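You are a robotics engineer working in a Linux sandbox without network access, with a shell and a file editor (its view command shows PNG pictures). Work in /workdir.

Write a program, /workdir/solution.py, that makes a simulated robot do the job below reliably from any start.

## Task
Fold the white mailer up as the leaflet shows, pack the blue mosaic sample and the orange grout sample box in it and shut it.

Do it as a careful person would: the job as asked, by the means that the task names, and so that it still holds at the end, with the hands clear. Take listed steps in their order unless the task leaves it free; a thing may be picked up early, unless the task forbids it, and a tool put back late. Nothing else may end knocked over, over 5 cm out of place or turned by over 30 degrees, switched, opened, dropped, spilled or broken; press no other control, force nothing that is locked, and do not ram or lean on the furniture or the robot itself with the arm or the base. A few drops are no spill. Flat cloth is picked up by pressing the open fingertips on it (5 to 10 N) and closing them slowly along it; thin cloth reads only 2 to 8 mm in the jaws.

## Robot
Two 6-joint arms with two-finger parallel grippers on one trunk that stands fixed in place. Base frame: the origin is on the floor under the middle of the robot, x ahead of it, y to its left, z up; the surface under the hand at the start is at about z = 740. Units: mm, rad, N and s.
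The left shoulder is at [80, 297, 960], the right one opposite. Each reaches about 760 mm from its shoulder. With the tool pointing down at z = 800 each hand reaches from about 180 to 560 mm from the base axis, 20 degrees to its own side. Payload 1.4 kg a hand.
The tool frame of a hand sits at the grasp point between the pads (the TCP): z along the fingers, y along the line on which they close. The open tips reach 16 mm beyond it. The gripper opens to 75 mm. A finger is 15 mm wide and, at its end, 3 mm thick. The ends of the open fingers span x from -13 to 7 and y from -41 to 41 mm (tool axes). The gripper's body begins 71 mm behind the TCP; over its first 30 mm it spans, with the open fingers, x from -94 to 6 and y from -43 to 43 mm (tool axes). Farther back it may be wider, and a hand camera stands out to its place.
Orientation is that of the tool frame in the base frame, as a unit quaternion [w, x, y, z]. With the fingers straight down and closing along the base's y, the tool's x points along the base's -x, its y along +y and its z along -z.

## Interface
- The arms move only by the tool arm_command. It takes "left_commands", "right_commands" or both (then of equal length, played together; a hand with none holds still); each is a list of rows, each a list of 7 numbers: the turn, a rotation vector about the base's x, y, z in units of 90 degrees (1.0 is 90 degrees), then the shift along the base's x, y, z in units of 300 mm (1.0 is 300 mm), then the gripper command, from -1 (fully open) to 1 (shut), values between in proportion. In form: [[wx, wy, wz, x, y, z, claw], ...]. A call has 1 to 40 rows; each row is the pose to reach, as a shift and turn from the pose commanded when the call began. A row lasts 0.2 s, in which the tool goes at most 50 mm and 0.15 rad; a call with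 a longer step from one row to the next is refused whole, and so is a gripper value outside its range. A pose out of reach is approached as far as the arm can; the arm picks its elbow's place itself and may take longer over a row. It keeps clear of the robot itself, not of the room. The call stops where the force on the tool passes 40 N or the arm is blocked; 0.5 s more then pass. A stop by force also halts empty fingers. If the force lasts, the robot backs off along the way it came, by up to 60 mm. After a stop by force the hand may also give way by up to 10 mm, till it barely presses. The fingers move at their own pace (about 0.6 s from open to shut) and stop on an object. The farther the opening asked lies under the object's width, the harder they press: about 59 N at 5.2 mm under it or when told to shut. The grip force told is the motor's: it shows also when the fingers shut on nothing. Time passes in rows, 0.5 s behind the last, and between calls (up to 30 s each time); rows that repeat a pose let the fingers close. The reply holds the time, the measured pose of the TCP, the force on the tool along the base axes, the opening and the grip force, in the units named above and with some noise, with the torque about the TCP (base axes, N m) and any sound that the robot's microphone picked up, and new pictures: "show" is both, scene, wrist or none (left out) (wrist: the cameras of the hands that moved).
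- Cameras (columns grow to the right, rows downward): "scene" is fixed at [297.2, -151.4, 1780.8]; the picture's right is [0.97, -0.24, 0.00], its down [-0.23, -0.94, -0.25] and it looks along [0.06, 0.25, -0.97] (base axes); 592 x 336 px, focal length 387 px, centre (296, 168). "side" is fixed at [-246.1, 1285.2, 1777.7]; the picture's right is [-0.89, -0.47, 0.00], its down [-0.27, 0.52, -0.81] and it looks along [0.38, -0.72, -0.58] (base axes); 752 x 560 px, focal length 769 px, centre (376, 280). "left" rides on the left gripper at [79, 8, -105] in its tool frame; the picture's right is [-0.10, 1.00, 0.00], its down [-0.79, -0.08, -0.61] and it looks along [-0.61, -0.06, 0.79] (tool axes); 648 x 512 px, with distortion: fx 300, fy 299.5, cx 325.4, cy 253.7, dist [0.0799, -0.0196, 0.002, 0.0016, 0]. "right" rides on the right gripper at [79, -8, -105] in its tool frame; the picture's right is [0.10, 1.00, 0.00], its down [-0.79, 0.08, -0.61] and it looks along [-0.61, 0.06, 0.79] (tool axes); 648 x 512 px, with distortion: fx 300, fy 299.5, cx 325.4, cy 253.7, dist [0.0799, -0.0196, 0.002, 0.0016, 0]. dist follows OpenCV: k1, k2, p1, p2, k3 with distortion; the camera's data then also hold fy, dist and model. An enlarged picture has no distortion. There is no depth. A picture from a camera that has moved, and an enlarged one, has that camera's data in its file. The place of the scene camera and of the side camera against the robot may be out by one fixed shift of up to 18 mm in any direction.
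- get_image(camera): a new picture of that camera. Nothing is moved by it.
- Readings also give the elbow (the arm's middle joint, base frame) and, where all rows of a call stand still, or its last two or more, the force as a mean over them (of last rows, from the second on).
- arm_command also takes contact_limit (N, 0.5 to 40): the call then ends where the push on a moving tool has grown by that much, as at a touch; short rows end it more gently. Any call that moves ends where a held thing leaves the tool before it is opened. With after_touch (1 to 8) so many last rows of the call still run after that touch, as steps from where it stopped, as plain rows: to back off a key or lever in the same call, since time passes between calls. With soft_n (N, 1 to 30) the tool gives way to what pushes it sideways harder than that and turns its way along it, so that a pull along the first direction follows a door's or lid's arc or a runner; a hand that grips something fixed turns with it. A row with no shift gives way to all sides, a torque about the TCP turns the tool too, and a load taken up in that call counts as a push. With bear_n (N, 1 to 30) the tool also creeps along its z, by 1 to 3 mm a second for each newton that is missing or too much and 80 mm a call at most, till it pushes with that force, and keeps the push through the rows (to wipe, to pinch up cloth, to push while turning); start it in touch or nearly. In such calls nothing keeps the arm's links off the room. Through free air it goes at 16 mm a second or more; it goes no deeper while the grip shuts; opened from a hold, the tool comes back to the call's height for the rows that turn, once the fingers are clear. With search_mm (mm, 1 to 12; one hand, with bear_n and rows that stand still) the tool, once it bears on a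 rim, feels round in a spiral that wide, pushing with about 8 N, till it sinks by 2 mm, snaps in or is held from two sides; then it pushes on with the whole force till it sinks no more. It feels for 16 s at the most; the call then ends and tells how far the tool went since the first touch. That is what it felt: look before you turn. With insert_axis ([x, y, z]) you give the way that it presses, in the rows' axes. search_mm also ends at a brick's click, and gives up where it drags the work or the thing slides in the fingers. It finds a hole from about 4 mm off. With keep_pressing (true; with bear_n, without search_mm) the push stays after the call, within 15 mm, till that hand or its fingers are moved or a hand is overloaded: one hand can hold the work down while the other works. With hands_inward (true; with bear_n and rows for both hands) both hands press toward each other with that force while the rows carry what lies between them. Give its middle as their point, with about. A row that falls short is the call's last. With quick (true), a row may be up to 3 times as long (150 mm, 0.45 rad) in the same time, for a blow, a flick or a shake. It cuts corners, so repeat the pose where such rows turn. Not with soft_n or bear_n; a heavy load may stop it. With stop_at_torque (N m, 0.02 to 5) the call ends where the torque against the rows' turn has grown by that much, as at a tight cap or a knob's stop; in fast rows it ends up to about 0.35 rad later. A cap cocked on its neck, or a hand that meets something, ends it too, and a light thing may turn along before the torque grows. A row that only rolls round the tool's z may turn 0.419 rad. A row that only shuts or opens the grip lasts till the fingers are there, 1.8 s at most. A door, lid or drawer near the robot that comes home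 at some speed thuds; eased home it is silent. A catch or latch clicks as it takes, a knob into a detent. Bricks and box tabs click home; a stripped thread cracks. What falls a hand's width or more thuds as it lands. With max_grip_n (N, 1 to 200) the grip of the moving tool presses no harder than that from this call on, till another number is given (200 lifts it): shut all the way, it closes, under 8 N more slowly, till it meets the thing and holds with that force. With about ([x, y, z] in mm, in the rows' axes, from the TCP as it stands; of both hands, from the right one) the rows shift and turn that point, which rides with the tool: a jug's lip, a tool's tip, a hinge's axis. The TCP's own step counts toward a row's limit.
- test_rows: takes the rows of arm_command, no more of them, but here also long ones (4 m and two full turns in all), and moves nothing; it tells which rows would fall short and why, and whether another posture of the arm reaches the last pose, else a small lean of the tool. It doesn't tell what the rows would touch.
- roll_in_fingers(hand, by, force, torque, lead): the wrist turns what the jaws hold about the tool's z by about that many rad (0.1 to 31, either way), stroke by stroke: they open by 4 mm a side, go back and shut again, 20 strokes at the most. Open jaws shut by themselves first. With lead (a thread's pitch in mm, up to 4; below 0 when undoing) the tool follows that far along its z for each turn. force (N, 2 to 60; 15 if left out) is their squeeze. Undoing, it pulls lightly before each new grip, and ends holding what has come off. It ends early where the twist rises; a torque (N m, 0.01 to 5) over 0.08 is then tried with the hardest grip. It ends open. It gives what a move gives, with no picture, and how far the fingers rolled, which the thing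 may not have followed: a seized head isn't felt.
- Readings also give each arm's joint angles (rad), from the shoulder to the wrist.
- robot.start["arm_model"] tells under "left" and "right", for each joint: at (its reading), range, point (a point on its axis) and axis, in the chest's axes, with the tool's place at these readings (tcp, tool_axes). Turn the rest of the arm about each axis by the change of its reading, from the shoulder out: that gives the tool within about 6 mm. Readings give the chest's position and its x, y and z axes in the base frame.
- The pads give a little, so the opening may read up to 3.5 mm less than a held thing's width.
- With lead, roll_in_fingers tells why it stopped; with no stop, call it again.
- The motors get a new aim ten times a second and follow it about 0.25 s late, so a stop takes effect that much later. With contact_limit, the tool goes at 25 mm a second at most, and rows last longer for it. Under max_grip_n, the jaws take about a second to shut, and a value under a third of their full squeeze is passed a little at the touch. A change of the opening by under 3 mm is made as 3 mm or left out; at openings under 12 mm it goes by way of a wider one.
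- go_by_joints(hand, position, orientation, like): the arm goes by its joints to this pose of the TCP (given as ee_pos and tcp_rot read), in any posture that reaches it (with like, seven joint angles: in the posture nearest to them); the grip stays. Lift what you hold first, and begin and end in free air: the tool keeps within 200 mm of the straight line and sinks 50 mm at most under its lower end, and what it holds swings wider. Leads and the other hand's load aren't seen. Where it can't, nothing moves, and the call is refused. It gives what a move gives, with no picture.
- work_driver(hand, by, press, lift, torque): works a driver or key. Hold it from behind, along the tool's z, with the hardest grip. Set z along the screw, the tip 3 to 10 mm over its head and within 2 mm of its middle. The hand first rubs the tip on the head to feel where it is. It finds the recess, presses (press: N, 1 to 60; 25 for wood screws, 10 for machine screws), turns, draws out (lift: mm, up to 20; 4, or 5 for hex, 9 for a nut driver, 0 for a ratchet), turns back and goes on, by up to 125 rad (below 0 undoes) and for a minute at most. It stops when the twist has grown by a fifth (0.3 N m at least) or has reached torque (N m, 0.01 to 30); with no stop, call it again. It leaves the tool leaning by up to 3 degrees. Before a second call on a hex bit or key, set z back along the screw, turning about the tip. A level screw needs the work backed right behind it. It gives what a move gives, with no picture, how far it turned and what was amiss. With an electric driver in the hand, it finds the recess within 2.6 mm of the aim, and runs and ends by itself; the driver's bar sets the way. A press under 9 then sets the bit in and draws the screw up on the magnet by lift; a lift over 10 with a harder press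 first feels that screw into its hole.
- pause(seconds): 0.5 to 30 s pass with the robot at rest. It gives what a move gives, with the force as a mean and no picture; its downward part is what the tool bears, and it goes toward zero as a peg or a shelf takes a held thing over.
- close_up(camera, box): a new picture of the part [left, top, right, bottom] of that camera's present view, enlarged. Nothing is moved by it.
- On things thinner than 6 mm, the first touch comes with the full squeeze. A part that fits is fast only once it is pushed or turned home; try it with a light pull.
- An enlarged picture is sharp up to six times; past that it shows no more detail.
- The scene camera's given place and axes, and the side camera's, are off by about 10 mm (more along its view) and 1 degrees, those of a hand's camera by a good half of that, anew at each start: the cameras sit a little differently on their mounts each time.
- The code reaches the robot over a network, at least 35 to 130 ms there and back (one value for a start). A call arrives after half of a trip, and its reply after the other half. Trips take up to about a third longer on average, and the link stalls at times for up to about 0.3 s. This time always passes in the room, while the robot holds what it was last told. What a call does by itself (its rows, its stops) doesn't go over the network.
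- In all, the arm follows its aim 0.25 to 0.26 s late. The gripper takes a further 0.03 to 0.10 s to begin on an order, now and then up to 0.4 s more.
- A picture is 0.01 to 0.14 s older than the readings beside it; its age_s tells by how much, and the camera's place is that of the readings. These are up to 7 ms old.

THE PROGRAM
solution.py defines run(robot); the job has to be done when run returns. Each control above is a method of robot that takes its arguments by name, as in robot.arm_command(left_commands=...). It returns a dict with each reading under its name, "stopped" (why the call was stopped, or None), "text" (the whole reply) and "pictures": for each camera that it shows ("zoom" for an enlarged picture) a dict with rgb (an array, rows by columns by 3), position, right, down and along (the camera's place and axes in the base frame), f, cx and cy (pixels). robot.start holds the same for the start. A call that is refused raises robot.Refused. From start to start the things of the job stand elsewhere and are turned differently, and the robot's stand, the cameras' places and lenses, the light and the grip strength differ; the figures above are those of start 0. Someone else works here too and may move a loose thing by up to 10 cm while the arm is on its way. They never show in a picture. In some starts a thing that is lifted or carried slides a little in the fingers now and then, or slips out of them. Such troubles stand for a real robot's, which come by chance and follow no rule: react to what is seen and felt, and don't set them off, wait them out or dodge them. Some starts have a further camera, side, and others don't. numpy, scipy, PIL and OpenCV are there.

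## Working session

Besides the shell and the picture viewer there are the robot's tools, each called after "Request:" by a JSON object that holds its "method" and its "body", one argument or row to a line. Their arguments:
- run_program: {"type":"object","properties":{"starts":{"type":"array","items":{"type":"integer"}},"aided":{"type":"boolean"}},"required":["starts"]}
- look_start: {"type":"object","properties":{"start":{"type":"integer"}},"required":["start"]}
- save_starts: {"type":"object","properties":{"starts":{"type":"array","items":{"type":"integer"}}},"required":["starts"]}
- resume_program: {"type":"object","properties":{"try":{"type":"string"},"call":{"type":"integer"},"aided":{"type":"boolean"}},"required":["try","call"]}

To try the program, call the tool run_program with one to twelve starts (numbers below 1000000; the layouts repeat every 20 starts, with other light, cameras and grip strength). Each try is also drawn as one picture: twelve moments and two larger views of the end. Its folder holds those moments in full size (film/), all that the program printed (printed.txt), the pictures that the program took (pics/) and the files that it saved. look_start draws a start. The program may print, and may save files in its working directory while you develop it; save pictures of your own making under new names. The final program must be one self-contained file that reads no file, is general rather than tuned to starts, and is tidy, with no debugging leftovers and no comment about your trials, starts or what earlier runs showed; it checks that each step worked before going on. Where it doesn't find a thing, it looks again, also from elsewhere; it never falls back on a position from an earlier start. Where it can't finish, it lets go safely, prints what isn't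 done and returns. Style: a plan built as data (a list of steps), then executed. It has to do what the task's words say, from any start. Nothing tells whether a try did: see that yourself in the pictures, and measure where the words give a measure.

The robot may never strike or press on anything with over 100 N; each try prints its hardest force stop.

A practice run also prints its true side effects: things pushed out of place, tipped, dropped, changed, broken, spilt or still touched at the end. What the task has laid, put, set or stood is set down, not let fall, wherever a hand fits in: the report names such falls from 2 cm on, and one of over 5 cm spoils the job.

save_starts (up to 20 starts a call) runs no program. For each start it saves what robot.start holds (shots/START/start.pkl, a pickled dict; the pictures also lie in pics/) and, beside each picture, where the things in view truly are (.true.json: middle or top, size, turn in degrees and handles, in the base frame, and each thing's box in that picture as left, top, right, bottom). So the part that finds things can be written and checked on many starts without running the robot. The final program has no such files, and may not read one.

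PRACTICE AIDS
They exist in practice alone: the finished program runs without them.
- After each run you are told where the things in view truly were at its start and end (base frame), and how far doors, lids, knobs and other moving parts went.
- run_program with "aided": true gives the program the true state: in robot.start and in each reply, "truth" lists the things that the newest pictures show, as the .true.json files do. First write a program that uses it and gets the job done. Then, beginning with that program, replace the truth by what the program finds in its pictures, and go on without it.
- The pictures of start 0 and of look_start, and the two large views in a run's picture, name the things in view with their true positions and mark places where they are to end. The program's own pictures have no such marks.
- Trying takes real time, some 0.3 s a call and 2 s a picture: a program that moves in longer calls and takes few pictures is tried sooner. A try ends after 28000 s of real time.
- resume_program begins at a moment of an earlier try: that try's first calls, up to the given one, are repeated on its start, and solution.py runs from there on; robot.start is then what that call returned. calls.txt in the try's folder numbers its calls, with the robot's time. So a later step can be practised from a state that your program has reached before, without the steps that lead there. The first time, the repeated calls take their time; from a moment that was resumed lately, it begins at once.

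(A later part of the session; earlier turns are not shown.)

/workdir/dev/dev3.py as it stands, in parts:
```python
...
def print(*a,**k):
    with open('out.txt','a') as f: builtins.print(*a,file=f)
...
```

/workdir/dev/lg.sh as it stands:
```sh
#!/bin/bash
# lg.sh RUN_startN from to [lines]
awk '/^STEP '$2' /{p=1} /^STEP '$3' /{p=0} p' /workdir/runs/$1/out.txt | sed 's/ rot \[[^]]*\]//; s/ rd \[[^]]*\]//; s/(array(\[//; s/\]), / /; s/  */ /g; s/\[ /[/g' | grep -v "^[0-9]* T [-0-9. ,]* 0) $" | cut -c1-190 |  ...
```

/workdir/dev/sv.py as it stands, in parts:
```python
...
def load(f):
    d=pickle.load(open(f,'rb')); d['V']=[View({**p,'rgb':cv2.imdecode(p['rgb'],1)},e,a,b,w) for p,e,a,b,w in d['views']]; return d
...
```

```bash
cd /workdir/dev; ./lg.sh 077_start37 0 4 30; ./lg.sh 077_start37 5 8 50; grep -h "misfit\|BIAS" /workdir/runs/07[67]_start*/out.txt | cut -c1-200
```

```text
STEP 0 find the flat mailer call 0
BIAS [-7.3 -2.4 -1.2]
58 t=76 look 2 286/320 [288.3 216.5 4.8] err [-0.5 -0.1 -0. ] dbt 1.4 
misfit 0.70 2.24 {'scene': -13.1, -4.6, -22. array([-0.4, -0.1, -1.6])), 'side': (array([3.4, -7.4, -6.8]), array([0.2, -0.5, -0.8]))} leaflet 615
STEP 1 find the samples call 58
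62 spot blue 158/176 [230.8 -139.5 -18.7 752.6] err [1.3 -0.2 0.5 1.1] 0
66 spot oran 100/108 [198.1 -224.2 -24.1 754.6] err [1.3 -1.6 0. 2.6] 0
STEP 2 lift a back ear call 66
 choose left 38 ('table', (0, 1))
71 t=96 look 3 343/394 [289.3 216.5 4.8] err [0.6 -0.1 -0. ] dbt 0.9 
83 squeeze l tip [91.1 129.6 3.3] err [-0. 0.3 -0.8] F [0.2 -2.9 -19.9] gap 62.1 grip 16.1
84 rolled l tip [91.3 123.7 23.4] err [0.2 -0.6 1.3] F [0.8 -4.7 -17.7] gap 60.2 grip 4.5
90 t=123 look 3 356/400 [289. 218.9 4.9] err [0.2 1.3 0. ] dbt 0.9 LBE=17(17)~1
STEP 3 raise the back wall call 90
 choose left 21 ('table', (-10, -1))
94 t=127 look 3 394/446 [288.1 219.2 4.9] err [-0.6 1.6 0.1] dbt 0.9 
103 edge grip l tip [97.4 127.9 5.1] err [0.9 0.9 -0.6] F [0.1 -0.2 -1.8] gap 54.9 grip 47.6
108 raised l tip [287.1 118.9 34. ] err [0.2 0.2 2.1] F [0.4 -0.5 0.6] gap 54.7 grip 46.1
110 t=150 look 2 285/369 [456.8 255.7 -13.7] err [-0.8 0.5 0.5] dbt 1.5 F=-4(1) B=58(57)~1
STEP 5 lift a front ear call 203
 choose left 36 ('lid', (0, 1))
209 t=304 look 4 399/454 [414.1 280.7 -2.2] err [-1. -0.3 -0. ] dbt 0.9 
220 squeeze l tip [-81.1 135.1 2.5] err [-0.8 1. -0.9] F [0.3 -3.4 -30.1] gap 60.9 grip 4.9
221 rolled l tip [-81.6 129.7 19.1] err [-0.5 -0.3 -1.7] F [2.1 -3. -21. ] gap 58.5 grip 0.1
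228 t=330 look 4 383/420 [413.2 284. -2.5] err [-0.9 1. 0.6] dbt 0.9 LFE=4(1)~1
lift a front ear: the ear did not come up
232 t=334 look 3 326/341 [413.3 282.8 -2.4] err [-0.9 -0.3 0.7] dbt 1.5 
 choose left 37 ('table', (0, 1))
238 t=338 look 4 410/457 [413.9 282.5 -2.5] err [-0.2 -0.6 0.7] dbt 0.9 
249 squeeze l tip [-85.7 134.6 2.7] err [-2.2 0.7 -1.1] F [0.4 -3.4 -29.5] gap 60.5 grip 4.1
250 rolled l tip [-86.7 128.7 18.2] err [-0.6 -0.7 -2.7] F [2. -3.1 -20.5] gap 58.5 grip 0.2
257 t=364 look 4 387/425 [411.6 284.5 -1.8] err [-1.5 1.4 0.3] dbt 0.9 LFE=3(0)~1
lift a front ear: the ear did not come up
261 t=368 look 3 336/352 [411.6 283.3 -1.8] err [-1.5 0.2 0.4] dbt 1.4 
 choose left 37 ('table', (0, 1))
267 t=372 look 4 403/454 [412.3 283.2 -1.8] err [-0.8 0.1 0.4] dbt 0.9 
277 squeeze l tip [-94.5 128.8 1.5] err [-1.7 0.6 -4. ] F [0.4 -3.4 -27.6] gap 60.4 grip 2.3
278 rolled l tip [-94.5 123.7 18.9] err [0.1 0. -0.8] F [2.2 -3.4 -20. ] gap 59.0 grip 0.1
285 t=398 look 4 385/426 [411.2 282.9 -0.9] err [-0.9 1.8 0.3] dbt 0.9 LFE=16(16)~1
STEP 6 raise the front wall call 285
 choose left 20 ('left inner', (10, 1))
291 t=403 look 4 401/445 [411.7 282.8 -0.9] err [-0.4 1.7 0.3] dbt 0.9 
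298 edge grip l tip [-94.7 127.4 4.8] err [1.8 0.4 -1.3] F [0.9 -0.6 -8.1] gap 54.6 grip 47.1
302 raised l tip [-118.1 64.9 25.9] err [-1.3 4. 0.4] F [-2.2 0.8 -4.1] gap 54.6 grip 48.0
305 t=422 look 3 254/303 [402.1 235.7 10.6] err [-0.1 -0.6 0.8] dbt 1.5 F=44(46)~0 LFE=17(8)
STEP 7 hold the front wall upright call 305
 choose right 16 ('trunk', (-68, -50, 1))
TEXT 307 ['stopped in row 4 (right hand): the force on the tool passed its limit at 40 N (the readings are from after the stop); the commanded pose is now the me']
hold the front wall upright: stopped in row 4 (right hand): the force on the tool passed its limit at 40 N (the readings are from after the stop); the commanded pose is now the measured one
312 t=441 look 2 252/305 [401.2 235.7 10.2] err [-1. -0.5 0.3] dbt 1.5 LFE=16(7)
 choose right 15 ('trunk', (-68, -50, 1))
318 face grip r tip [-90. -67.5 27.6] err [-0.4 0.5 0.8] F [2.4 2.9 -1.6] gap 2.4 grip 60.2
321 taken 45 shift -0.1 r tip [-91.2 -67.2 27.2] err [-1.1 0.3 -0.4] F [2.8 3.3 -6.1] gap 2.4 grip 60.4
327 pinned r tip [-77.9 -66.8 37.6] err [0. 0. 0.] F [-1. -1.4 -11.8] gap 2.4 grip 59.8
330 t=470 look 3 185/224 [403.2 222.9 -0.4] err [-1.6 0.7 0.8] dbt 1.1 LFE=8(7)
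BIAS [-10.5   8.6   1.7]
misfit 0.72 0.76 {'scene': (array([-13.3,  12.8,  -5.7]), array([-1.1, -0.2,  1.6])), 'side': (array([ 14.6,  12.9, -11.3]), array([-0.4, -0.3,  2.2]))} leaflet 594
BIAS [15.1 -3.2  0.3]
misfit 0.68 0.75 {'scene': (array([ 15. , -13.2, -25.6]), array([ 0.9, -0.6, -0.7])), 'side': (array([13.5, -5.2, -6.4]), array([-0.9, -0.1, -0.1]))} leaflet 644
BIAS [0.5 5.7 0.8]
misfit 0.90 0.66 {'scene': (array([ 21.1,  16.4, -25.1]), array([ 0. , -0.7,  1. ]))} leaflet 581
BIAS [ 7.6 -1.1 -1.2]
misfit 0.65 0.72 {'scene': (array([ -8.2,  -5.6, -23.7]), array([-0.5, -0.4, -0.7]))} leaflet 723
BIAS [-6.9  0.9  0.8]
misfit 0.79 0.75 {'scene': (array([-12.9,   8. , -22.7]), array([ 0.1, -0. ,  0.6])), 'side': (array([ -5.7,  10.7, -20.8]), array([-0. ,  0.2,  0.3]))} leaflet 644
BIAS [12.4 -2.7 -0.7]
misfit 0.78 0.81 {'scene': (array([ 11.3, -10.2, -10.8]), array([ 0.1,  0.1, -0.7])), 'side': (array([22.5, -6.8, -6.9]), array([ 0.2,  0.2, -0.8]))} leaflet 795
BIAS [-9.2  3.2  0.1]
misfit 0.91 0.68 {'scene': (array([-23.4,  -0.1, -33.3]), array([-0.2, -0.5,  0.3])), 'side': (array([-27.7, -10.7, -12.3]), array([ 0.6, -0.3, -0. ]))} leaflet 663
BIAS [15.3 -3.1  0.3]
misfit 0.64 0.74 {'scene': (array([ 15. , -13.7, -25.7]), array([ 0.9, -0.7, -0.8])), 'side': (array([13.2, -4.8, -6.4]), array([-0.9, -0.1, -0.2]))} leaflet 644
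BIAS [ 7.6 -1.2 -1.1]
misfit 0.70 0.73 {'scene': (array([ -8.3,  -5.7, -23.7]), array([-0.5, -0.4, -0.7]))} leaflet 723
BIAS [12.8 -4.1 -0.9]
misfit 0.74 0.91 {'scene': (array([ 10.6, -11.5, -10.7]), array([ 0.1,  0.1, -0.9])), 'side': (array([23.6, -7.7, -7.1]), array([ 0.2,  0.2, -0.9]))} leaflet 796
BIAS [-7.3 -2.4 -1.2]
misfit 0.70 2.24 {'scene': (array([-13.1,  -4.6, -22. ]), array([-0.4, -0.1, -1.6])), 'side': (array([ 3.4, -7.4, -6.8]), array([ 0.2, -0.5, -0.8]))} leaflet 615
```

```bash
cd /workdir/dev; python3 - <<'E'
import pickle,numpy as np,glob
np.set_printoptions(precision=3,suppress=True,linewidth=220)
for d in sorted(glob.glob('/workdir/runs/07[67]_start*')):
    try: s=pickle.load(open(d+'/state_02.pkl','rb'))
    except Exception as e: continue
    for h in('left','right'):
        e=s['hands'][h]['error']; print(d[-11:],h[0],e[:6],e[6:9].round(1),(e[12:16]*1000).round(1),e[16:19].round(1))
E
ls /workdir/runs/077_start37/pics | sed -n '1,400p' | tr '\n' ' ' | cut -c1-2500
```

```text
076_start21 l [ 0.019 -0.018  0.027  0.047  0.019 -0.001] [ 9.7  3.2 -1.5] [ 0.7  1.6 10.5  3.1] [ 0.7  2.1 -0.1]
076_start21 r [ 0.021 -0.001 -0.001 -0.007  0.034  0.024] [-0.2  3.  15.1] [ 1.   1.4 11.   5.6] [-0.7 -2.1  0.7]
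076_start22 l [ 0.    -0.007 -0.002 -0.056 -0.017  0.016] [-4.8  1.   9.4] [ 0.5  0.7 11.1  3.9] [ 0.  -1.6  0.6]
076_start22 r [ 0.001 -0.008  0.005 -0.061 -0.025 -0.034] [0.5 1.6 6.6] [0.8 0.8 8.6 3.7] [-0.   1.6  1.2]
076_start24 l [ 0.002 -0.009  0.014 -0.013  0.055  0.057] [ 4.4 -4.3 -1.5] [ 0.6  0.6 11.2  4.7] [ 0.3 -2.6  1.5]
076_start24 r [ 0.019 -0.003 -0.008 -0.041 -0.    -0.064] [2.5 3.1 4.4] [0.8 1.3 9.4 2.2] [-0.3  2.6  1.5]
076_start26 l [-0.021 -0.011 -0.003 -0.042  0.033  0.046] [-1.9  0.7  2.7] [ 0.7  1.6 13.4  2.9] [-0.9 -0.6  0.2]
076_start26 r [-0.033 -0.005  0.007 -0.001  0.044  0.023] [-1.2 -0.5  5.7] [ 0.7  1.5 11.2  3.4] [ 0.9  0.6 -0. ]
076_start28 l [0.001 0.007 0.001 0.038 0.014 0.062] [ 0.6 -8.6  4.3] [ 0.   1.2 12.3  2.2] [ 0.3 -2.1 -0.5]
076_start28 r [ 0.014 -0.004  0.004  0.015 -0.034  0.01 ] [-9.7  1.9 16. ] [ 0.7  1.4 12.   2.4] [-0.3  2.1  0. ]
076_start30 l [-0.002 -0.016  0.002 -0.057 -0.016  0.046] [ 1.7 -6.4  5. ] [1.1 1.3 9.9 1.8] [-0.3 -0.7 -0.7]
076_start30 r [-0.016 -0.006 -0.006 -0.027  0.011 -0.026] [12.2 -2.6 -4.1] [0.8 1.  8.9 3.3] [ 0.3  0.7 -0.4]
076_start39 l [-0.01  -0.006  0.017  0.016  0.044  0.014] [-6.4 -3.4 10.4] [ 0.7  1.4 12.9  1.1] [-0.5 -0.1  0.9]
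076_start39 r [-0.017  0.006 -0.006  0.036  0.057 -0.058] [-0.   4.7  0.7] [ 0.6  1.1 10.3  3.4] [ 0.5  0.1 -0.3]
077_start22 l [ 0.001 -0.007 -0.003 -0.054 -0.017  0.019] [-4.8  0.7  9.4] [ 0.6  0.5 11.2  3.2] [ 0.  -1.7  0.4]
077_start22 r [ 0.    -0.009  0.003 -0.061 -0.026 -0.035] [0.4 1.5 6.9] [0.9 1.5 9.2 1.6] [-0.   1.7  1. ]
077_start26 l [-0.021 -0.011 -0.001 -0.041  0.032  0.045] [-1.8  0.7  2.8] [ 0.7  1.3 11.8  3.5] [-0.9 -0.7  0. ]
077_start26 r [-0.034 -0.007  0.007 -0.002  0.044  0.022] [-1.2 -0.5  5.7] [ 0.8  1.7 12.2  3.9] [ 0.9  0.7 -0. ]
077_start30 l [-0.005 -0.01  -0.003 -0.053 -0.014  0.044] [ 1.8 -6.1  5.1] [0.9 1.1 9.4 2.5] [-0.3 -0.5 -0.8]
077_start30 r [-0.017 -0.005 -0.002 -0.028  0.011 -0.025] [12.3 -2.8 -4.2] [0.5 1.  8.6 3. ] [ 0.3  0.5 -0.7]
077_start37 l [-0.02  -0.004 -0.001  0.027  0.018 -0.024] [-5.   7.7  2.4] [ 0.5  1.2 11.1  2.8] [-0.7  0.8 -0.9]
077_start37 r [-0.022  0.013 -0.009  0.077  0.013 -0.051] [1.3 2.9 8.3] [ 0.5  0.6 10.   3.2] [ 0.7 -0.8 -0.3]
000_left.json 000_left.png 000_right.json 000_right.png 000_scene.json 000_scene.png 000_side.json 000_side.png 004_zoom.json 004_zoom.png 005_zoom.json 005_zoom.png 008_zoom.json 008_zoom.png 009_right.json 009_right.png 011_zoom.json 011_zoom.png 012_right.json 012_right.png 014_zoom.json 014_zoom.png 016_right.json 016_right.png 018_zoom.json 018_zoom.png 019_right.json 019_right.png 022_zoom.json 022_zoom.png 023_right.json 023_right.png 025_zoom.json 025_zoom.png 026_right.json 026_right.png 029_zoom.json 029_zoom.png 030_right.json 030_right.png 032_zoom.json 032_zoom.png 033_right.json 033_right.png 037_zoom.json 037_zoom.png 038_left.json 038_left.png 041_zoom.json 041_zoom.png 042_left.json 042_left.png 044_zoom.json 044_zoom.png 045_left.json 045_left.png 047_zoom.json 047_zoom.png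 048_left.json 048_left.png 051_zoom.json 051_zoom.png 052_left.json 052_left.png 055_zoom.json 055_zoom.png 056_left.json 056_left.png 058_zoom.json 058_zoom.png 059_left.json 059_left.png 062_zoom.json 062_zoom.png 063_left.json 063_left.png 065_zoom.json 065_zoom.png 066_zoom.json 066_zoom.png 067_zoom.json 067_zoom.png 068_zoom.json 068_zoom.png 071_right.json 071_right.png 072_zoom.json 072_zoom.png 073_zoom.json 073_zoom.png 075_right.json 075_right.png 076_zoom.json 076_zoom.png 077_zoom.json 077_zoom.png 081_zoom.json 081_zoom.png 082_zoom.json 082_zoom.png 083_left.json 083_left.png 105_zoom.json 105_zoom.png 106_zoom.json 106_zoom.png 107_left.json 107_left.png 109_zoom.json 109_zoom.png 110_zoom.json 110_zoom.png 111_left.json 111_left.png 128_zoom.json 128_zoom.png 129_zoom.json 129_zoom.png 142_zoom.json 142_zoom.png 143_zoom.json 143_zoom.png 158_zoom.json 158_zoom.png 161_zoom.json 161_zoom.png 164_zoom.json 164_zoom.png 165_zoom.json 165_zoom.png 166_right.json 166_right.png 168_zoom.json 168_zoom.png 169_zoom.json 169_zoom.png 180_zoom.json 180_zoom.png 181_zoom.json 181_zoom.png 192_zoom.json 192_zoom.png 194_zoom.json 194_zoom.png 198_zoom.json 198_zoom.png 199_zoom.json 199_zoom.png 200_right.json 200_right.png 202_zoom.json 202_zoom.png 203_zoom.json 203_zoom.png 213_zoom.json 213_zoom.png 214_zoom.json 214_zoom.png 226_zoom.json 226_zoom.png 229_zoom.json 229_zoom.png 232_zoom.json 232_zoom.png 233_zoom.json 233_zoom.png 234_right.json 234_right.png 237_zoom.json 237_zoom.png 238_zoom.json 238_zoom.png 239_left.json 239_left.png 240_right.json 240_right.png 258_zoom.json 258_zoom.png 259_zoom.json 259_zoom.png 260_left.json 260_left.png 261_right.j
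```

```bash
cd /workdir/dev; cat vis.py calib.py
```

```text
# ---------------------------------------------------------------- cameras

def axes_of(pic):
    return Rotation.from_matrix(np.column_stack([pic["right"], pic["down"], pic["along"]])).as_matrix()


def project(pic, Q):
    """Pixels of points given in the camera's frame."""
    z = np.maximum(Q[..., 2], 1e-3)
    x, y = Q[..., 0] / z, Q[..., 1] / z
    if "dist" in pic:
        k1, k2, p1, p2, k3 = pic["dist"]
        r2 = np.minimum(x * x + y * y, 2.5)
        d = 1 + k1 * r2 + k2 * r2 ** 2 + k3 * r2 ** 3
        x, y = x * d + 2 * p1 * x * y + p2 * (r2 + 2 * x * x), y * d + p1 * (r2 + 2 * y * y) + 2 * p2 * x * y
    return np.stack([pic["cx"] + pic["f"] * x, pic["cy"] + pic.get("fy", pic["f"]) * y], -1)


def rays(pic, uv):
    K = np.array([[pic["f"], 0, pic["cx"]], [0, pic.get("fy", pic["f"]), pic["cy"]], [0, 0, 1.0]])
    xy = cv2.undistortPoints(np.asarray(uv, float).reshape(-1, 1, 2), K, np.array(pic.get("dist", [0] * 5), float))
    return np.column_stack([xy.reshape(-1, 2), np.ones(len(xy))])


def sample(image, uv, order=1):
    return map_coordinates(image, [uv[..., 1] - 0.5, uv[..., 0] - 0.5], order=order, mode="nearest")


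# ---------------------------------------------------------------- the flat blank as a calibration target

OUTLINE = [
    [(-126.7, 11), (-126.7, 100)], [(-124.5, 100), (-122.5, 135)], [(-122, 135), (-110, 159.5), (-70, 159.5)],
    [(-65.5, 160), (-65.5, 166.5)], [(-61.7, 168), (-58.2, 233.6), (-46, 233.6)], [(-21, 233.6), (21, 233.6)],
    [(46, 233.6), (58.2, 233.6), (61.7, 168)], [(65.5, 166.5), (65.5, 160)],
    [(70, 159.6), (110.2, 159.6), (122.5, 135)], [(123, 135), (125, 100)],
    [(131, 97.5), (135.2, 109.5), (147.5, 122.6), (165.8, 136.3), (183, 146), (227.5, 146), (245, 92)],
    [(254, 87.5), (290, 87.5)], [(309.5, 67), (309.5, 0)],
    [(46.8, 99), (20.5, 99), (20.5, 94.6), (46.8, 94.6), (46.8, 99)],
    [(-20.5, 99), (-46.8, 99), (-46.8, 94.6), (-20.5, 94.6), (-20.5, 99)]]
APEXES = np.array([[5.5, -38.7, -0.5], [5.5, 38.7, -0.5]])


def outline_points():
    points, normals = [], []
    for line in OUTLINE:
        for a, b in zip(np.array(line, float), np.array(line[1:], float)):
            length = np.linalg.norm(b - a)
            t = (b - a) / length
            for s in np.arange(1.5, length - 1.2, 3):
                for m in (1, -1):
                    points.append([a[0] + s * t[0], m * (a[1] + s * t[1]), 3])
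                    normals.append([-t[1], m * t[0], 0])
    return np.array(points), np.array(normals)


def fit_blank(pic, p, C, reaches=(34, 24, 14, 8, 4, 3)):
    """Refines a camera's pose (p, C) in the blank's frame; returns it with the count of matched edge points."""
    P, N = outline_points()
    blue = cv2.GaussianBlur(pic["rgb"][..., 2].astype(np.float32), (0, 0), 0.7)
    dark = (cv2.GaussianBlur(pic["rgb"].max(2), (0, 0), 1.5) < 60).astype(np.uint8)
    dark = cv2.dilate(cv2.morphologyEx(dark, cv2.MORPH_OPEN, np.ones((9, 9))), np.ones((11, 11)))
    size = vec(*blue.shape[::-1])
    index = np.arange(len(P))
    for reach in reaches:
        uv = project(pic, (P - p) @ C)
        along = project(pic, (P + np.cross(N, [0, 0, 0.5]) - p) @ C) - uv
        n = along[:, ::-1] * [1, -1] / (np.linalg.norm(along, axis=1)[:, None] + 1e-9)
        n *= np.sign(((project(pic, (P + 0.5 * N - p) @ C) - uv) * n).sum(1))[:, None]
        s = np.arange(-reach - 1, reach + 1.01, 0.5)
        line = uv[:, None] + s[None, :, None] * n[:, None]
        profile = sample(blue, line)
        fall = (profile[:, :-2] - profile[:, 2:]) * (1 - sample(dark, line, 0)[:, 1:-1])
        k = np.clip(np.argmax(fall * (1 - 0.5 * (s[1:-1] / reach) ** 2), 1), 1, fall.shape[1] - 2)
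        a, b, c = fall[index, k - 1], fall[index, k], fall[index, k + 1]
        found = uv + n * (s[1:-1][k] + 0.5 * np.clip(0.5 * (a - c) / np.minimum(a - 2 * b + c, -1e-3), -1, 1))[:, None]
        seen = ((P - p) @ C[:, 2] > 30) & (uv > 4).all(1) & (uv < size - 4).all(1) & (b > 6)

        def miss(x):
            return ((project(pic, (P - p - x[:3]) @ rot(x[3:] / 200) @ C) - found) * n).sum(1)

        for _ in range(4):
            r = miss(np.zeros(6))
            J = np.column_stack([(miss(e) - r) / 1e-3 for e in np.eye(6) * 1e-3])
            w = seen / (1 + (r / max(0.5, reach / 6)) ** 2) ** 2
            information = J.T @ (J * w[:, None])
            x = -np.linalg.solve(information + 0.01 * np.eye(6), J.T @ (w * r))
            p, C = p + x[:3], rot(x[3:] / 200) @ C
    good = seen & (np.abs(r) < 1.2)
    return p, C, information, good.sum(), good.sum() / max(seen.sum(), 1)


def find_apexes(pics):
    """Pixels of the two open fingertips, from pictures with changing backgrounds."""
    steady = np.percentile([pic["rgb"][..., 2] for pic in pics], 85, axis=0).astype(np.float32)
    out = []
    for a, b in ((170, 328), (328, 490)):
        part = steady[150:300, a:b]
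        level = (np.percentile(part[-25:], 5) + np.median(part[:30])) / 2
        big = cv2.resize(part, None, fx=8, fy=8, interpolation=cv2.INTER_CUBIC)
        _, labels, stats, _ = cv2.connectedComponentsWithStats((big < level).astype(np.uint8))
        v, u = np.nonzero(labels == 1 + np.argmax(stats[1:, 4]))
        out.append((a + (u[v < v.min() + 8].mean() + 0.5) / 8, 150 + v.min() / 8))
    return np.array(out)


def adjust(rig, shots, place):
    """Fits both arms' errors and the blank's place (x, y, heading) to the shots."""
    sides, n = list(shots), len(ERROR_PRIOR)
    apexes = {s: find_apexes([shot["pic"] for shot in shots[s]]) for s in sides if len(shots[s]) >= 3}

    def misfit(x, side):
        hand, error = rig.hands[side], ERROR_PRIOR + x[:n] * ERROR_SIGMA
        origin, B = vec(place[0] + x[n], place[1] + x[n + 1], TABLE), rz(place[2] + x[n + 2] / 4)
        lens_p, lens_C = hand.lens(error)
        out = [x[:n]]
        for shot in shots[side]:
            tip, R = hand.model(shot["q"], shot["lean"], error)
            E = B.T @ R @ lens_C @ shot["C"].T
            out.append(shot["weight"] @ vec(*(B.T @ (tip + R @ lens_p - origin) - shot["p"]), 200 * E[2, 1], 200 * E[0, 2], 200 * E[1, 0]))
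        if side in apexes:
            out.append(3 * (project(shots[side][0]["pic"], (APEXES - lens_p) @ lens_C) - apexes[side]).ravel())
        return np.concatenate(out)

    x = np.concatenate([(rig.hands[s].error - ERROR_PRIOR) / ERROR_SIGMA for s in sides] + [np.zeros(3)])
    for _ in range(4):
        H, g = np.diag([0.0] * (len(x) - 3) + [0.003] * 3), np.zeros(len(x))
        for k, s in enumerate(sides):
            own = np.r_[k * n:k * n + n, len(x) - 3:len(x)]
            r = misfit(x[own], s)
            J = np.column_stack([(misfit(x[own] + e, s) - r) / 1e-3 for e in np.eye(n + 3) * 1e-3])
            w = np.ones(len(r))
            w[n:] = 1 / np.sqrt(1 + (r[n:] / 2) ** 2)
            H[np.ix_(own, own)] += J.T @ (J * w[:, None])
            g[own] += J.T @ (w * r)
        x -= np.linalg.solve(H, g)
    for k, s in enumerate(sides):
        rig.hands[s].error = ERROR_PRIOR + x[k * n:k * n + n] * ERROR_SIGMA
        rig.hands[s].misfit = np.sqrt(np.mean(misfit(np.r_[x[k * n:k * n + n], x[-3:]], s)[n:] ** 2))  #dev
    return place + x[-3:] * [1, 1, 0.25]


def shot_of(hand, pic, place):
    """The hand camera's pose against the blank, which seems to lie at that place; or None."""
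    origin, B = vec(place[0], place[1], TABLE), rz(place[2])
    p, C = hand.camera()
    p, C, information, count, share = fit_blank(pic, B.T @ (p - origin), B.T @ C)
    if count < 100 or share < 0.6:
        return None
    spread = np.linalg.inv(information + 1e-4 * np.eye(6)) * 2 + np.diag([0.6] * 3 + [0.4] * 3) ** 2
    return dict(pic=pic, q=hand.q.copy(), lean=hand.lean(), p=p, C=C, weight=np.linalg.cholesky(np.linalg.inv(spread)).T)


def correction(pic, seeming, place):
    """The shift and turn that correct a fixed camera, to which the blank at place seems to lie elsewhere."""
    B, origin = rz(seeming[2]), vec(*seeming[:2], TABLE)
    p, C, information, _, _ = fit_blank(pic, B.T @ (pic["position"] - origin), B.T @ axes_of(pic), (14, 8, 4, 3, 2))
    B, origin = rz(place[2]), vec(*place[:2], TABLE)
    change = np.r_[p - B.T @ (pic["position"] - origin), 200 * rotvec(C @ axes_of(pic).T @ B)]
    change = np.linalg.solve(information + np.diag([4 / 18 ** 2] * 3 + [4 / 5 ** 2] * 3), information @ change)
    return B @ change[:3], rot(B @ change[3:] / 200)
```

```bash
cd /workdir/dev; cat see.py; cat sv.py mont.py
```

```text
# ---------------------------------------------------------------- seeing

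NAMES = list(PANELS)


def turns(axis, degrees):
    return Rotation.from_rotvec(np.outer(np.radians(degrees), axis)).as_matrix()


def branch(name):
    """The panels that turn with this one."""
    return [NAMES.index(name)] + [k for child in NAMES if PANELS[child][0] == name for k in branch(child)]


def slot(name):
    """Where a crease's angle stands in the mailer's state."""
    return NAMES.index(name) + 2


def state_of(mailer):
    return np.r_[mailer.place, [mailer.angles[name] for name in NAMES[1:]]]


def mailer_of(state):
    return Mailer(state[:3], zip(NAMES[1:], state[3:]))


def grid(state, ranges):
    """States round this one; ranges maps an index of the state to (reach, step)."""
    axes = [step * np.arange(-int(reach / step), int(reach / step) + 1) for reach, step in ranges.values()]
    states = np.tile(state, (math.prod(map(len, axes)), 1))
    states[:, list(ranges)] += np.stack(np.meshgrid(*axes), -1).reshape(len(states), -1)
    return states


class View:
    """A picture, where it was taken from (give or take doubt mm), and the balls and the blind pixels that hide things in it."""

    def __init__(self, pic, eye, axes, balls, doubt, blind=np.zeros((1, 1))):
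        self.pic, self.eye, self.axes, self.doubt, self.blind, self.cache = pic, eye, axes, doubt, blind, {}
        self.size = vec(*pic["rgb"].shape[1::-1])
        balls = balls[np.linalg.norm(balls[:, :3] - eye, axis=1) > balls[:, 3] + 12]
        self.centres, self.radii = balls[:, :3] - eye, balls[:, 3]

    def pixels(self, points):
        return project(self.pic, (points - self.eye) @ self.axes)

    def shows(self, points):
        ways = points - self.eye
        far, uv = np.linalg.norm(ways, axis=1)[:, None], self.pixels(points)
        along = ways / far @ self.centres.T
        hidden = (along > 0) & (along < far + self.radii) & ((self.centres ** 2).sum(1) - along ** 2 < self.radii ** 2)
        within = (ways @ self.axes[:, 2] > 25) & (uv > 5).all(1) & (uv < self.size - 5).all(1)
        return within & ~hidden.any(1) & (sample(self.blind, uv, 0) == 0)

    def normals(self, points, along, outward):
        uv = self.pixels(points)
        n = (self.pixels(points + along) - uv)[:, ::-1] * [1, -1]
        return n * (np.sign(((self.pixels(points + outward) - uv) * n).sum(1)) / (np.linalg.norm(n, axis=1) + 1e-9))[:, None]

    def slopes(self, tint):
        """The gradient of a mix of the colours' logarithms; shading cancels in it."""
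        if tint not in self.cache:
            mix = np.log(cv2.GaussianBlur(self.pic["rgb"].astype(np.float32), (0, 0), 0.8) + 10) @ np.float32(tint)
            self.cache[tint] = cv2.Sobel(mix, -1, 1, 0) / 8, cv2.Sobel(mix, -1, 0, 1) / 8
        return self.cache[tint]

    def steps(self, tint, uv, n):
        gx, gy = (sample(g, uv) for g in self.slopes(tint))
        return gx * n[..., 0] + gy * n[..., 1] - 1.2 * np.abs(gx * n[..., 1] - gy * n[..., 0])

    def step_maps(self, tint, radius):
        """For 16 directions: how clear a step lies within radius of each pixel, from 0 to 255."""
        if (tint, radius) not in self.cache:
            if radius:
                disc = cv2.getStructuringElement(cv2.MORPH_ELLIPSE, (2 * radius + 1,) * 2)
                maps = [cv2.blur(cv2.dilate(m, disc), (radius | 1,) * 2) for m in self.step_maps(tint, 0)]
            else:
                (gx, gy), ways = self.slopes(tint), [(cosd(a), sind(a)) for a in np.arange(0, 360, 22.5)]
                maps = [np.clip((gx * c + gy * s - np.abs(gx * s - gy * c) - 0.012) * 7000, 0, 255).astype(np.uint8) for c, s in ways]
            self.cache[tint, radius] = np.array(maps)
        return self.cache[tint, radius]

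    def support(self, tint, uv, n, radius):
        sector = np.round(np.arctan2(n[..., 1], n[..., 0]) * 8 / math.pi).astype(int) % 16
        u, v = (np.clip(uv[..., i], 0, self.size[i] - 1).astype(int) for i in (0, 1))
        return self.step_maps(tint, int(np.clip(round(radius), 1, 30)))[sector, v, u] / 255


class Shape:
    """A thing whose rims show as steps of colour. Its state begins with x, y and heading."""
    tint, parts = (1, 0, -1), 1

    def places(self, states, local, owner):
        R, t = self.posed(states)
        points = np.empty((len(states), len(local), 3))
        for k in np.unique(owner):
            points[:, owner == k] = local[owner == k] @ R[:, k].transpose(0, 2, 1) + t[:, k, None]
        return points

    def scores(self, views, state, states, slop, parts=None):
        """How well each of the states, which lie round state, explains the views; slop is in mm."""
        total = np.zeros(len(states))
        for view in views:
            local, owner, n = self.rims(view, state)
            mine = np.flatnonzero(np.isin(owner, range(self.parts) if parts is None else parts))
            stride = len(mine) * len(states) // 1500000 + 1
            local, owner, n = (a[mine[::stride]] for a in (local, owner, n))
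            if len(local):
                scale = view.pic["f"] / np.median((self.places(state[None], local, owner)[0] - view.eye) @ view.axes[:, 2])
                uv = view.pixels(self.places(states, local, owner))
                total += stride * (view.support(self.tint, uv, n, scale * math.hypot(slop, 0.6 * view.doubt)) - 0.35).sum(1)
        return total

    def leverage(self, view, state):
        """The rim points' pixels, normals and parts, and how far they move with each part of the state and a shift of the camera."""
        local, owner, n = self.rims(view, state)
        points = self.places(state + 0.05 * np.vstack([np.zeros(len(state)), np.eye(len(state))]), local, owner)
        uv = view.pixels(np.concatenate([points, points[0] + 0.05 * np.eye(3)[:, None]]))
        return uv[0], n, owner, ((uv[1:] - uv[0]) * n).sum(2).T / 0.05

    @staticmethod
    def information(view, J, weights):
        """What weighted rim points tell of the state, with the camera's own error taken out."""
        H = J.T @ (J * weights[:, None])
        gain = np.linalg.solve(H[-3:, -3:] + np.eye(3) / view.doubt ** 2, H[-3:, :-3]).T
        return H[:-3, :-3] - gain @ H[-3:, :-3], gain

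    def refine(self, views, prior, spread, state):
        """Fits the state to the nearest steps."""
        shifts = np.zeros((len(views), 3))
        for reach in (6, 4, 3, 2.5, 2):
            H, g, counts, parts = np.diag(spread ** -2.0), (prior - state) / spread ** 2, np.zeros((2, self.parts)), []
            for view, shift in zip(views, shifts):
                uv, n, owner, J = self.leverage(view, state)
                s = (J[:, -3:] @ shift)[:, None] + np.arange(-reach, reach + 0.01, 0.5)
                steps = view.steps(self.tint, uv[:, None] + s[..., None] * n[:, None], n[:, None])
                rows, k = np.arange(len(s)), np.argmax(np.minimum(steps, 0.06 + 0.2 * steps) * (1 - 0.4 * np.linspace(-1, 1, s.shape[1]) ** 2), 1)
                inside, k = (k > 0) & (k < s.shape[1] - 1), np.clip(k, 1, s.shape[1] - 2)
                a, b, c = (steps[rows, k + i] for i in (-1, 0, 1))
                miss = s[rows, k] + 0.5 * np.clip(0.5 * (a - c) / np.minimum(a - 2 * b + c, -1e-4), -1, 1)
                found = inside * np.clip((b - 0.012) / 0.02, 0, 1) / (1 + ((miss - J[:, -3:] @ shift) / (0.6 * reach)) ** 4)
                weights = found / 1.5 ** 2
                part, gain = self.information(view, J, weights)
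                pull = J.T @ (weights * miss)
                H, g = H + part, g + pull[:-3] - gain @ pull[-3:]
                counts += [np.bincount(owner, w, self.parts) for w in (None, found)]
                parts.append((J, weights, miss))
            change = np.linalg.solve(H, g)
            state = state + change
            for view, shift, (J, weights, miss) in zip(views, shifts, parts):
                K = J[:, -3:] * weights[:, None]
                shift[:] = np.linalg.solve(K.T @ J[:, -3:] + np.eye(3) / view.doubt ** 2, K.T @ (miss - J[:, :-3] @ change))
        return Fit(state, H, *counts)

    def home_in(self, views, state, reach, turn, parts=None):
        """The best place within reach mm and turn degrees, from coarse to fine."""
        slop = 9
        while slop > 1.5:
            slop = np.clip(reach / 5, 1.5, 8)
            step, best = math.degrees(slop / self.radius), []
            for middle in grid(state, {2: (turn + 8, 16) if turn > 8 else (0, 1)}):
                states = grid(middle, {0: (reach, slop), 1: (reach, slop), 2: (min(turn, 8), min(step, 8))})
                merit = self.scores(views, middle, states, 0.8 * slop, parts) - 4 * ((states - state) ** 2)[:, :2].sum(1) / reach ** 2
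                best.append((merit.max(), tuple(states[np.argmax(merit)])))
            state, reach, turn = vec(*max(best)[1]), 1.5 * slop, 1.5 * step
        return state


class Fit:
    """A fitted state, its information, and for each part how many rim points were sought and found."""

    def __init__(self, state, information, sought, found):
        self.state, self.information, self.sought, self.found = state, information, sought, found
        self.doubt, self.merit = np.sqrt(np.diag(np.linalg.inv(information))), (found - 0.35 * sought).sum()

    def seen(self, parts=slice(None), least=8, share=0.45):
        return self.found[parts].sum() >= max(least, share * self.sought[parts].sum())


def rim_points():
    """Points round each panel on the flat blank: x, y, outward normal, panel, and whether they lie on a crease."""
    rows = []
    for k, (name, (_, _, _, outline)) in enumerate(PANELS.items()):
        creases = [(vec(*p), vec(*way)) for other, (parent, p, way, _) in PANELS.items() if parent and name in (other, parent)]
        for a, b, n in zip(np.array(outline, float), np.roll(outline, -1, 0), BORDERS[name][0]):
            count = int(np.linalg.norm(b - a) / 6)
            bent = any(abs((a - p) @ way) + abs((b - p) @ way) < 0.1 for p, way in creases)
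            for x, y in (a + (b - a) * (i + 0.5) / count for i in range(count)):
                notch, tab = x < -126 and abs(y) < 11, abs(y) > 233 and 20 < abs(x) < 47
                if not (notch or tab or name.endswith("top") or name == "floor"):
                    rows.append((x, y, *n, k, bent))
    slots = product((-42, -34, -26, 26, 34, 42), (1, -1), ((99, -1), (94.6, 1)))
    return np.array(rows + [(x, s * y, 0, s * n, 0, False) for x, s, (y, n) in slots], float)


class Card(Shape):
    """The mailer: white faces against the warmer table and their own brown cut edges."""
    parts, radius = len(NAMES), 170
    rim = rim_points()
    fences = np.array([np.resize(np.column_stack(BORDERS[name]), (7, 3)) for name in NAMES])

    def posed(self, states):
        R, t = [turns(UP, states[:, 2])], [np.column_stack([states[:, :2], np.full(len(states), TABLE)])]
        for name in NAMES[1:]:
            parent, point, way, _ = PANELS[name]
            R0, t0, hinge, angles = R[NAMES.index(parent)], t[NAMES.index(parent)], vec(*point, 1.5), states[:, slot(name)]
            R.append(R0 @ turns(cross(vec(*way, 0), UP), angles if np.ptp(angles) else angles[:1]))
            t.append(t0 + R0 @ hinge - R[-1] @ hinge)
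        return np.stack(R, 1), np.stack(t, 1)

    def first_hits(self, R, t, eye, points, own=-1):
        """For rays from the eye through the points: where (1 at the point) each first meets a panel other than its own."""
        E, Q = np.einsum("pi,pij->pj", eye - t, R)[:, None], (points - t[:, None]) @ R
        share = (1.5 - E[..., 2]) / (Q[..., 2] - E[..., 2] + 1e-9)
        spot = E[..., :2] + share[..., None] * (Q - E)[..., :2]
        within = (spot @ self.fences[..., :2].transpose(0, 2, 1) - self.fences[:, None, :, 2]).max(2) < 0.8
        return np.where(within & (share > 0) & (np.arange(self.parts)[:, None] != own), share, np.inf).min(0)

    def rims(self, view, state):
        """The rim points that should show a step: their places in their panels' frames, their panels, their normals in the picture."""
        (R,), (t,) = self.posed(state[None])
        owner, bent = self.rim[:, 4].astype(int), self.rim[:, 5] > 0
        F, shift = R[owner], t[owner]
        inner = np.einsum("ni,ni->n", view.eye - shift, F[:, :, 2]) > 1.5
        local = np.column_stack([self.rim[:, :2] + 1.5 * self.rim[:, 2:4] * bent[:, None], CARD * inner])
        points, outward = np.einsum("nij,nj->ni", F, local) + shift, np.einsum("nij,nj->ni", F[:, :, :2], self.rim[:, 2:4])
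        along, back = np.cross(outward, F[:, :, 2]), view.eye - points
        far, across = np.linalg.norm(back, axis=1), np.cross(along, back)
        across *= (np.sign((across * outward).sum(1)) / (np.linalg.norm(across, axis=1) + 1e-9))[:, None]
        keep = view.shows(points) & ~(bent & inner) & (np.abs((along * back).sum(1)) < 0.92 * far)
        keep[keep] = self.first_hits(R, t, view.eye, (points - outward)[keep], owner[keep]) > 1 - 1 / far[keep]
        brown = ~bent & ((outward * back).sum(1) > 0.35 * far) | (owner == 0)
        keep[keep] = brown[keep] | np.isinf(self.first_hits(R, t, view.eye, (points + 3 * across)[keep], owner[keep]))
        return local[keep], owner[keep], view.normals(points[keep], along[keep], across[keep])

    def fit(self, views, prior, moved, doubted=()):
        """Seeks the state round the prior: its place by moved mm, the doubted creases widely, the others a little."""
        spread = vec(moved, moved, moved / 3, *[10 if name in doubted else 0.01 if name.endswith(("outer", "top", "inner")) else 2 for name in NAMES[1:]])
        sure = [k for k in range(self.parts) if not any(k in branch(name) for name in doubted)]
        state = self.home_in(views, prior, 2.5 * moved, min(moved * 0.8, 40), sure)
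        for share, slop in ((2.5, 3), (0.7, 1.5)):
            for name in sorted({"back", "lid", *doubted}, key=NAMES.index):
                pair = [slot(n) for n in (name, {"back": "lid", "lid": "flap"}.get(name, name))]
                states = grid(state, {k: (share * spread[k], slop / 2) for k in pair})
                state = states[np.argmax(self.scores(views, state, states, slop, branch(name)) - 1.5 * (((states - prior) / spread) ** 2).sum(1))]
        return self.refine(views, prior, spread, state)

    def sweep(self, views, state, name):
        """The state with that crease at its best angle of all."""
        best = []
        for angle in range(0, 121, 15):
            middle = np.where(np.arange(len(state)) == slot(name), angle, state)
            states = grid(middle, {slot(name): (7.5, 1.5)})
            merit = self.scores(views, middle, states, 2, branch(name))
            best.append((merit.max(), tuple(states[np.argmax(merit)])))
        return vec(*max(best)[1])

    def explain(self, views, prior, moved, doubted):
        """Like fit, but seeks farther for the mailer, or for any panel, that is not where it should be."""
        fit, doubted = self.fit(views, prior, moved, doubted), list(doubted)
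        if not fit.seen(least=40, share=0.55):
            other = self.fit(views, prior, 45, doubted)
            fit = other if other.merit > fit.merit + 15 else fit
        for k, name in enumerate(NAMES):
            if k and (fit.sought[k] >= 8 or name in doubted) and not fit.seen([k], 5, 0.4):
                other = self.fit(views, self.sweep(views, fit.state, name), 3, doubted + [name])
                if other.merit > fit.merit + 6 and other.seen(branch(name)):
                    fit, doubted = other, doubted + [name]
        return fit


BLANK = Card()


class Block(Shape):
    """A sample, known by the outline of its coloured part; its state ends with the height of its foot."""
    radius, screen = 55, None

    def __init__(self, size, coloured, tint, grip, weight, across):
        self.size, self.tint, self.grip, self.weight, self.across = vec(*size), tint, grip, weight, across
        rows = []
        for k, i, j in product(range(3), (1, -1), (1, -1)):
            along, a, b = np.roll(np.eye(3), -k, 0) * [[1], [i], [j]]
            for s in np.arange(3.5, coloured[k] - 3, 4):
                rows.append([(a + b - along - UP) * coloured / 2 + size[2] * UP + s * along, along, a, b])
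        self.rim = np.array(rows)

    def posed(self, states):
        return turns(UP, states[:, 2])[:, None], states[:, None, [0, 1, 3]]

    def rims(self, view, state):
        points, along, a, b = (self.rim @ rz(state[2]).T).transpose(1, 0, 2)
        points = points + state[[0, 1, 3]]
        facing = [(face * (view.eye - points)).sum(1) > 0 for face in (a, b)]
        keep = (facing[0] != facing[1]) & view.shows(points)
        if self.screen is not None:
            (R,), (t,) = BLANK.posed(state_of(self.screen)[None])
            keep &= BLANK.first_hits(R, t, view.eye, points) > 1
        return self.rim[keep, 0], np.zeros(keep.sum(), int), view.normals(points[keep], along[keep], (a + b)[keep])

    def fit(self, views, prior, reach, turn):
        state = self.home_in(views, prior, reach, turn)
        states = grid(state, {0: (6, 2), 1: (6, 2), 3: (12, 4)})
        state = states[np.argmax(self.scores(views, state, states, 1.5) - ((states[:, 3] - prior[3]) / 6) ** 2)]
        return self.refine(views, np.r_[state[:3], prior[3]], vec(10, 10, 10, 8), state)

    def search(self, views, middle):
        """The best fit within some 200 mm of that point."""
        tiles = grid(vec(*middle[:2], 0, middle[2]), {0: (130, 130), 1: (130, 130)})
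        return max((self.fit(views, tile, 72, 82) for tile in tiles), key=lambda fit: fit.merit)


SAMPLES = {"blue mosaic sample": Block((105, 50, 17), (100.6, 45.6, 0), (1, 0, -1), grip=30, weight=2.0, across=35),
           "orange grout sample box": Block((90, 46, 18), (90, 46, 18), (-1, 2, -1), grip=9, weight=0.5, across=-35)}


def dark_parts(pic):
    """The pixels that show the robot's dark body."""
    value = cv2.GaussianBlur(pic["rgb"].max(2), (0, 0), 1.5)
    return cv2.erode((value < 0.42 * np.percentile(value, 90)).astype(np.uint8), np.ones((9, 9)))


def cover(side, q, gap, margin):
    """Balls that hide what an arm hides."""
    _, _, P, _ = chain(side, q)
    balls = np.vstack([arm_balls(side, q, gap), beads(P[2], P[1], 42, 8)])
    return balls + np.outer(margin + 0.25 * balls[:, 3], (0, 0, 0, 1))
# sv.py files... : overlay of saved look/spot pickles -> /tmp/m.png
exec(open('/workdir/dev/pl.py').read())
import sys
def load(f):
    d=pickle.load(open(f,'rb')); d['V']=[View({**p,'rgb':cv2.imdecode(p['rgb'],1)},e,a,b,w) for p,e,a,b,w in d['views']]; return d
def overlay(v,shape,state,size=400):
    local,owner,n=shape.rims(v,state); uv=v.pixels(shape.places(state[None],local,owner)[0])
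    c=(uv.min(0)+uv.max(0))/2 if len(uv) else v.size/2; r=max(60,np.ptp(uv,axis=0).max()*0.7) if len(uv) else 200; k=size/2/r
    im=cv2.warpAffine(v.pic['rgb'],np.array([[k,0,size/2-k*(c[0]-.5)],[0,k,size/2-k*(c[1]-.5)]]),(size,size),flags=cv2.INTER_CUBIC)
    for p in (uv-c)*k+size/2: cv2.circle(im,(int(p[0]),int(p[1])),1,(255,0,255),-1)
    return im
if __name__=='__main__' and len(sys.argv)>1:
    ims=[]
    for f in sys.argv[1:]:
        d=load(f); sh=SAMPLES[d['name']] if 'name' in d else BLANK
        if 'name' in d: sh.screen=mailer_of(d['mailer'])
        ims+=[overlay(v,sh,d['state']) for v in d['V']]
    ims+=[ims[0]*0]*(-len(ims)%3); cv2.imwrite('/tmp/m.png',np.vstack([np.hstack(ims[i:i+3]) for i in range(0,len(ims),3)])[...,::-1])
import sys,cv2,numpy as np,glob
# mont.py out cols width files...
out,cols,w=sys.argv[1],int(sys.argv[2]),int(sys.argv[3]); ims=[]
for f in sys.argv[4:]:
    im=cv2.imread(f); im=cv2.resize(im,(w,int(im.shape[0]*w/im.shape[1])),interpolation=cv2.INTER_AREA if w<im.shape[1] else cv2.INTER_CUBIC)
    cv2.putText(im,f.split('/')[-1][:-4],(4,14),0,0.45,(0,255,255),1); ims.append(im)
rows=[]
for i in range(0,len(ims),cols):
    r=ims[i:i+cols]; h=max(x.shape[0] for x in r); R=np.zeros((h,w*cols,3),np.uint8)
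    for k,x in enumerate(r): R[:x.shape[0],k*w:k*w+w]=x
    rows.append(R)
cv2.imwrite(out,np.vstack(rows))
```

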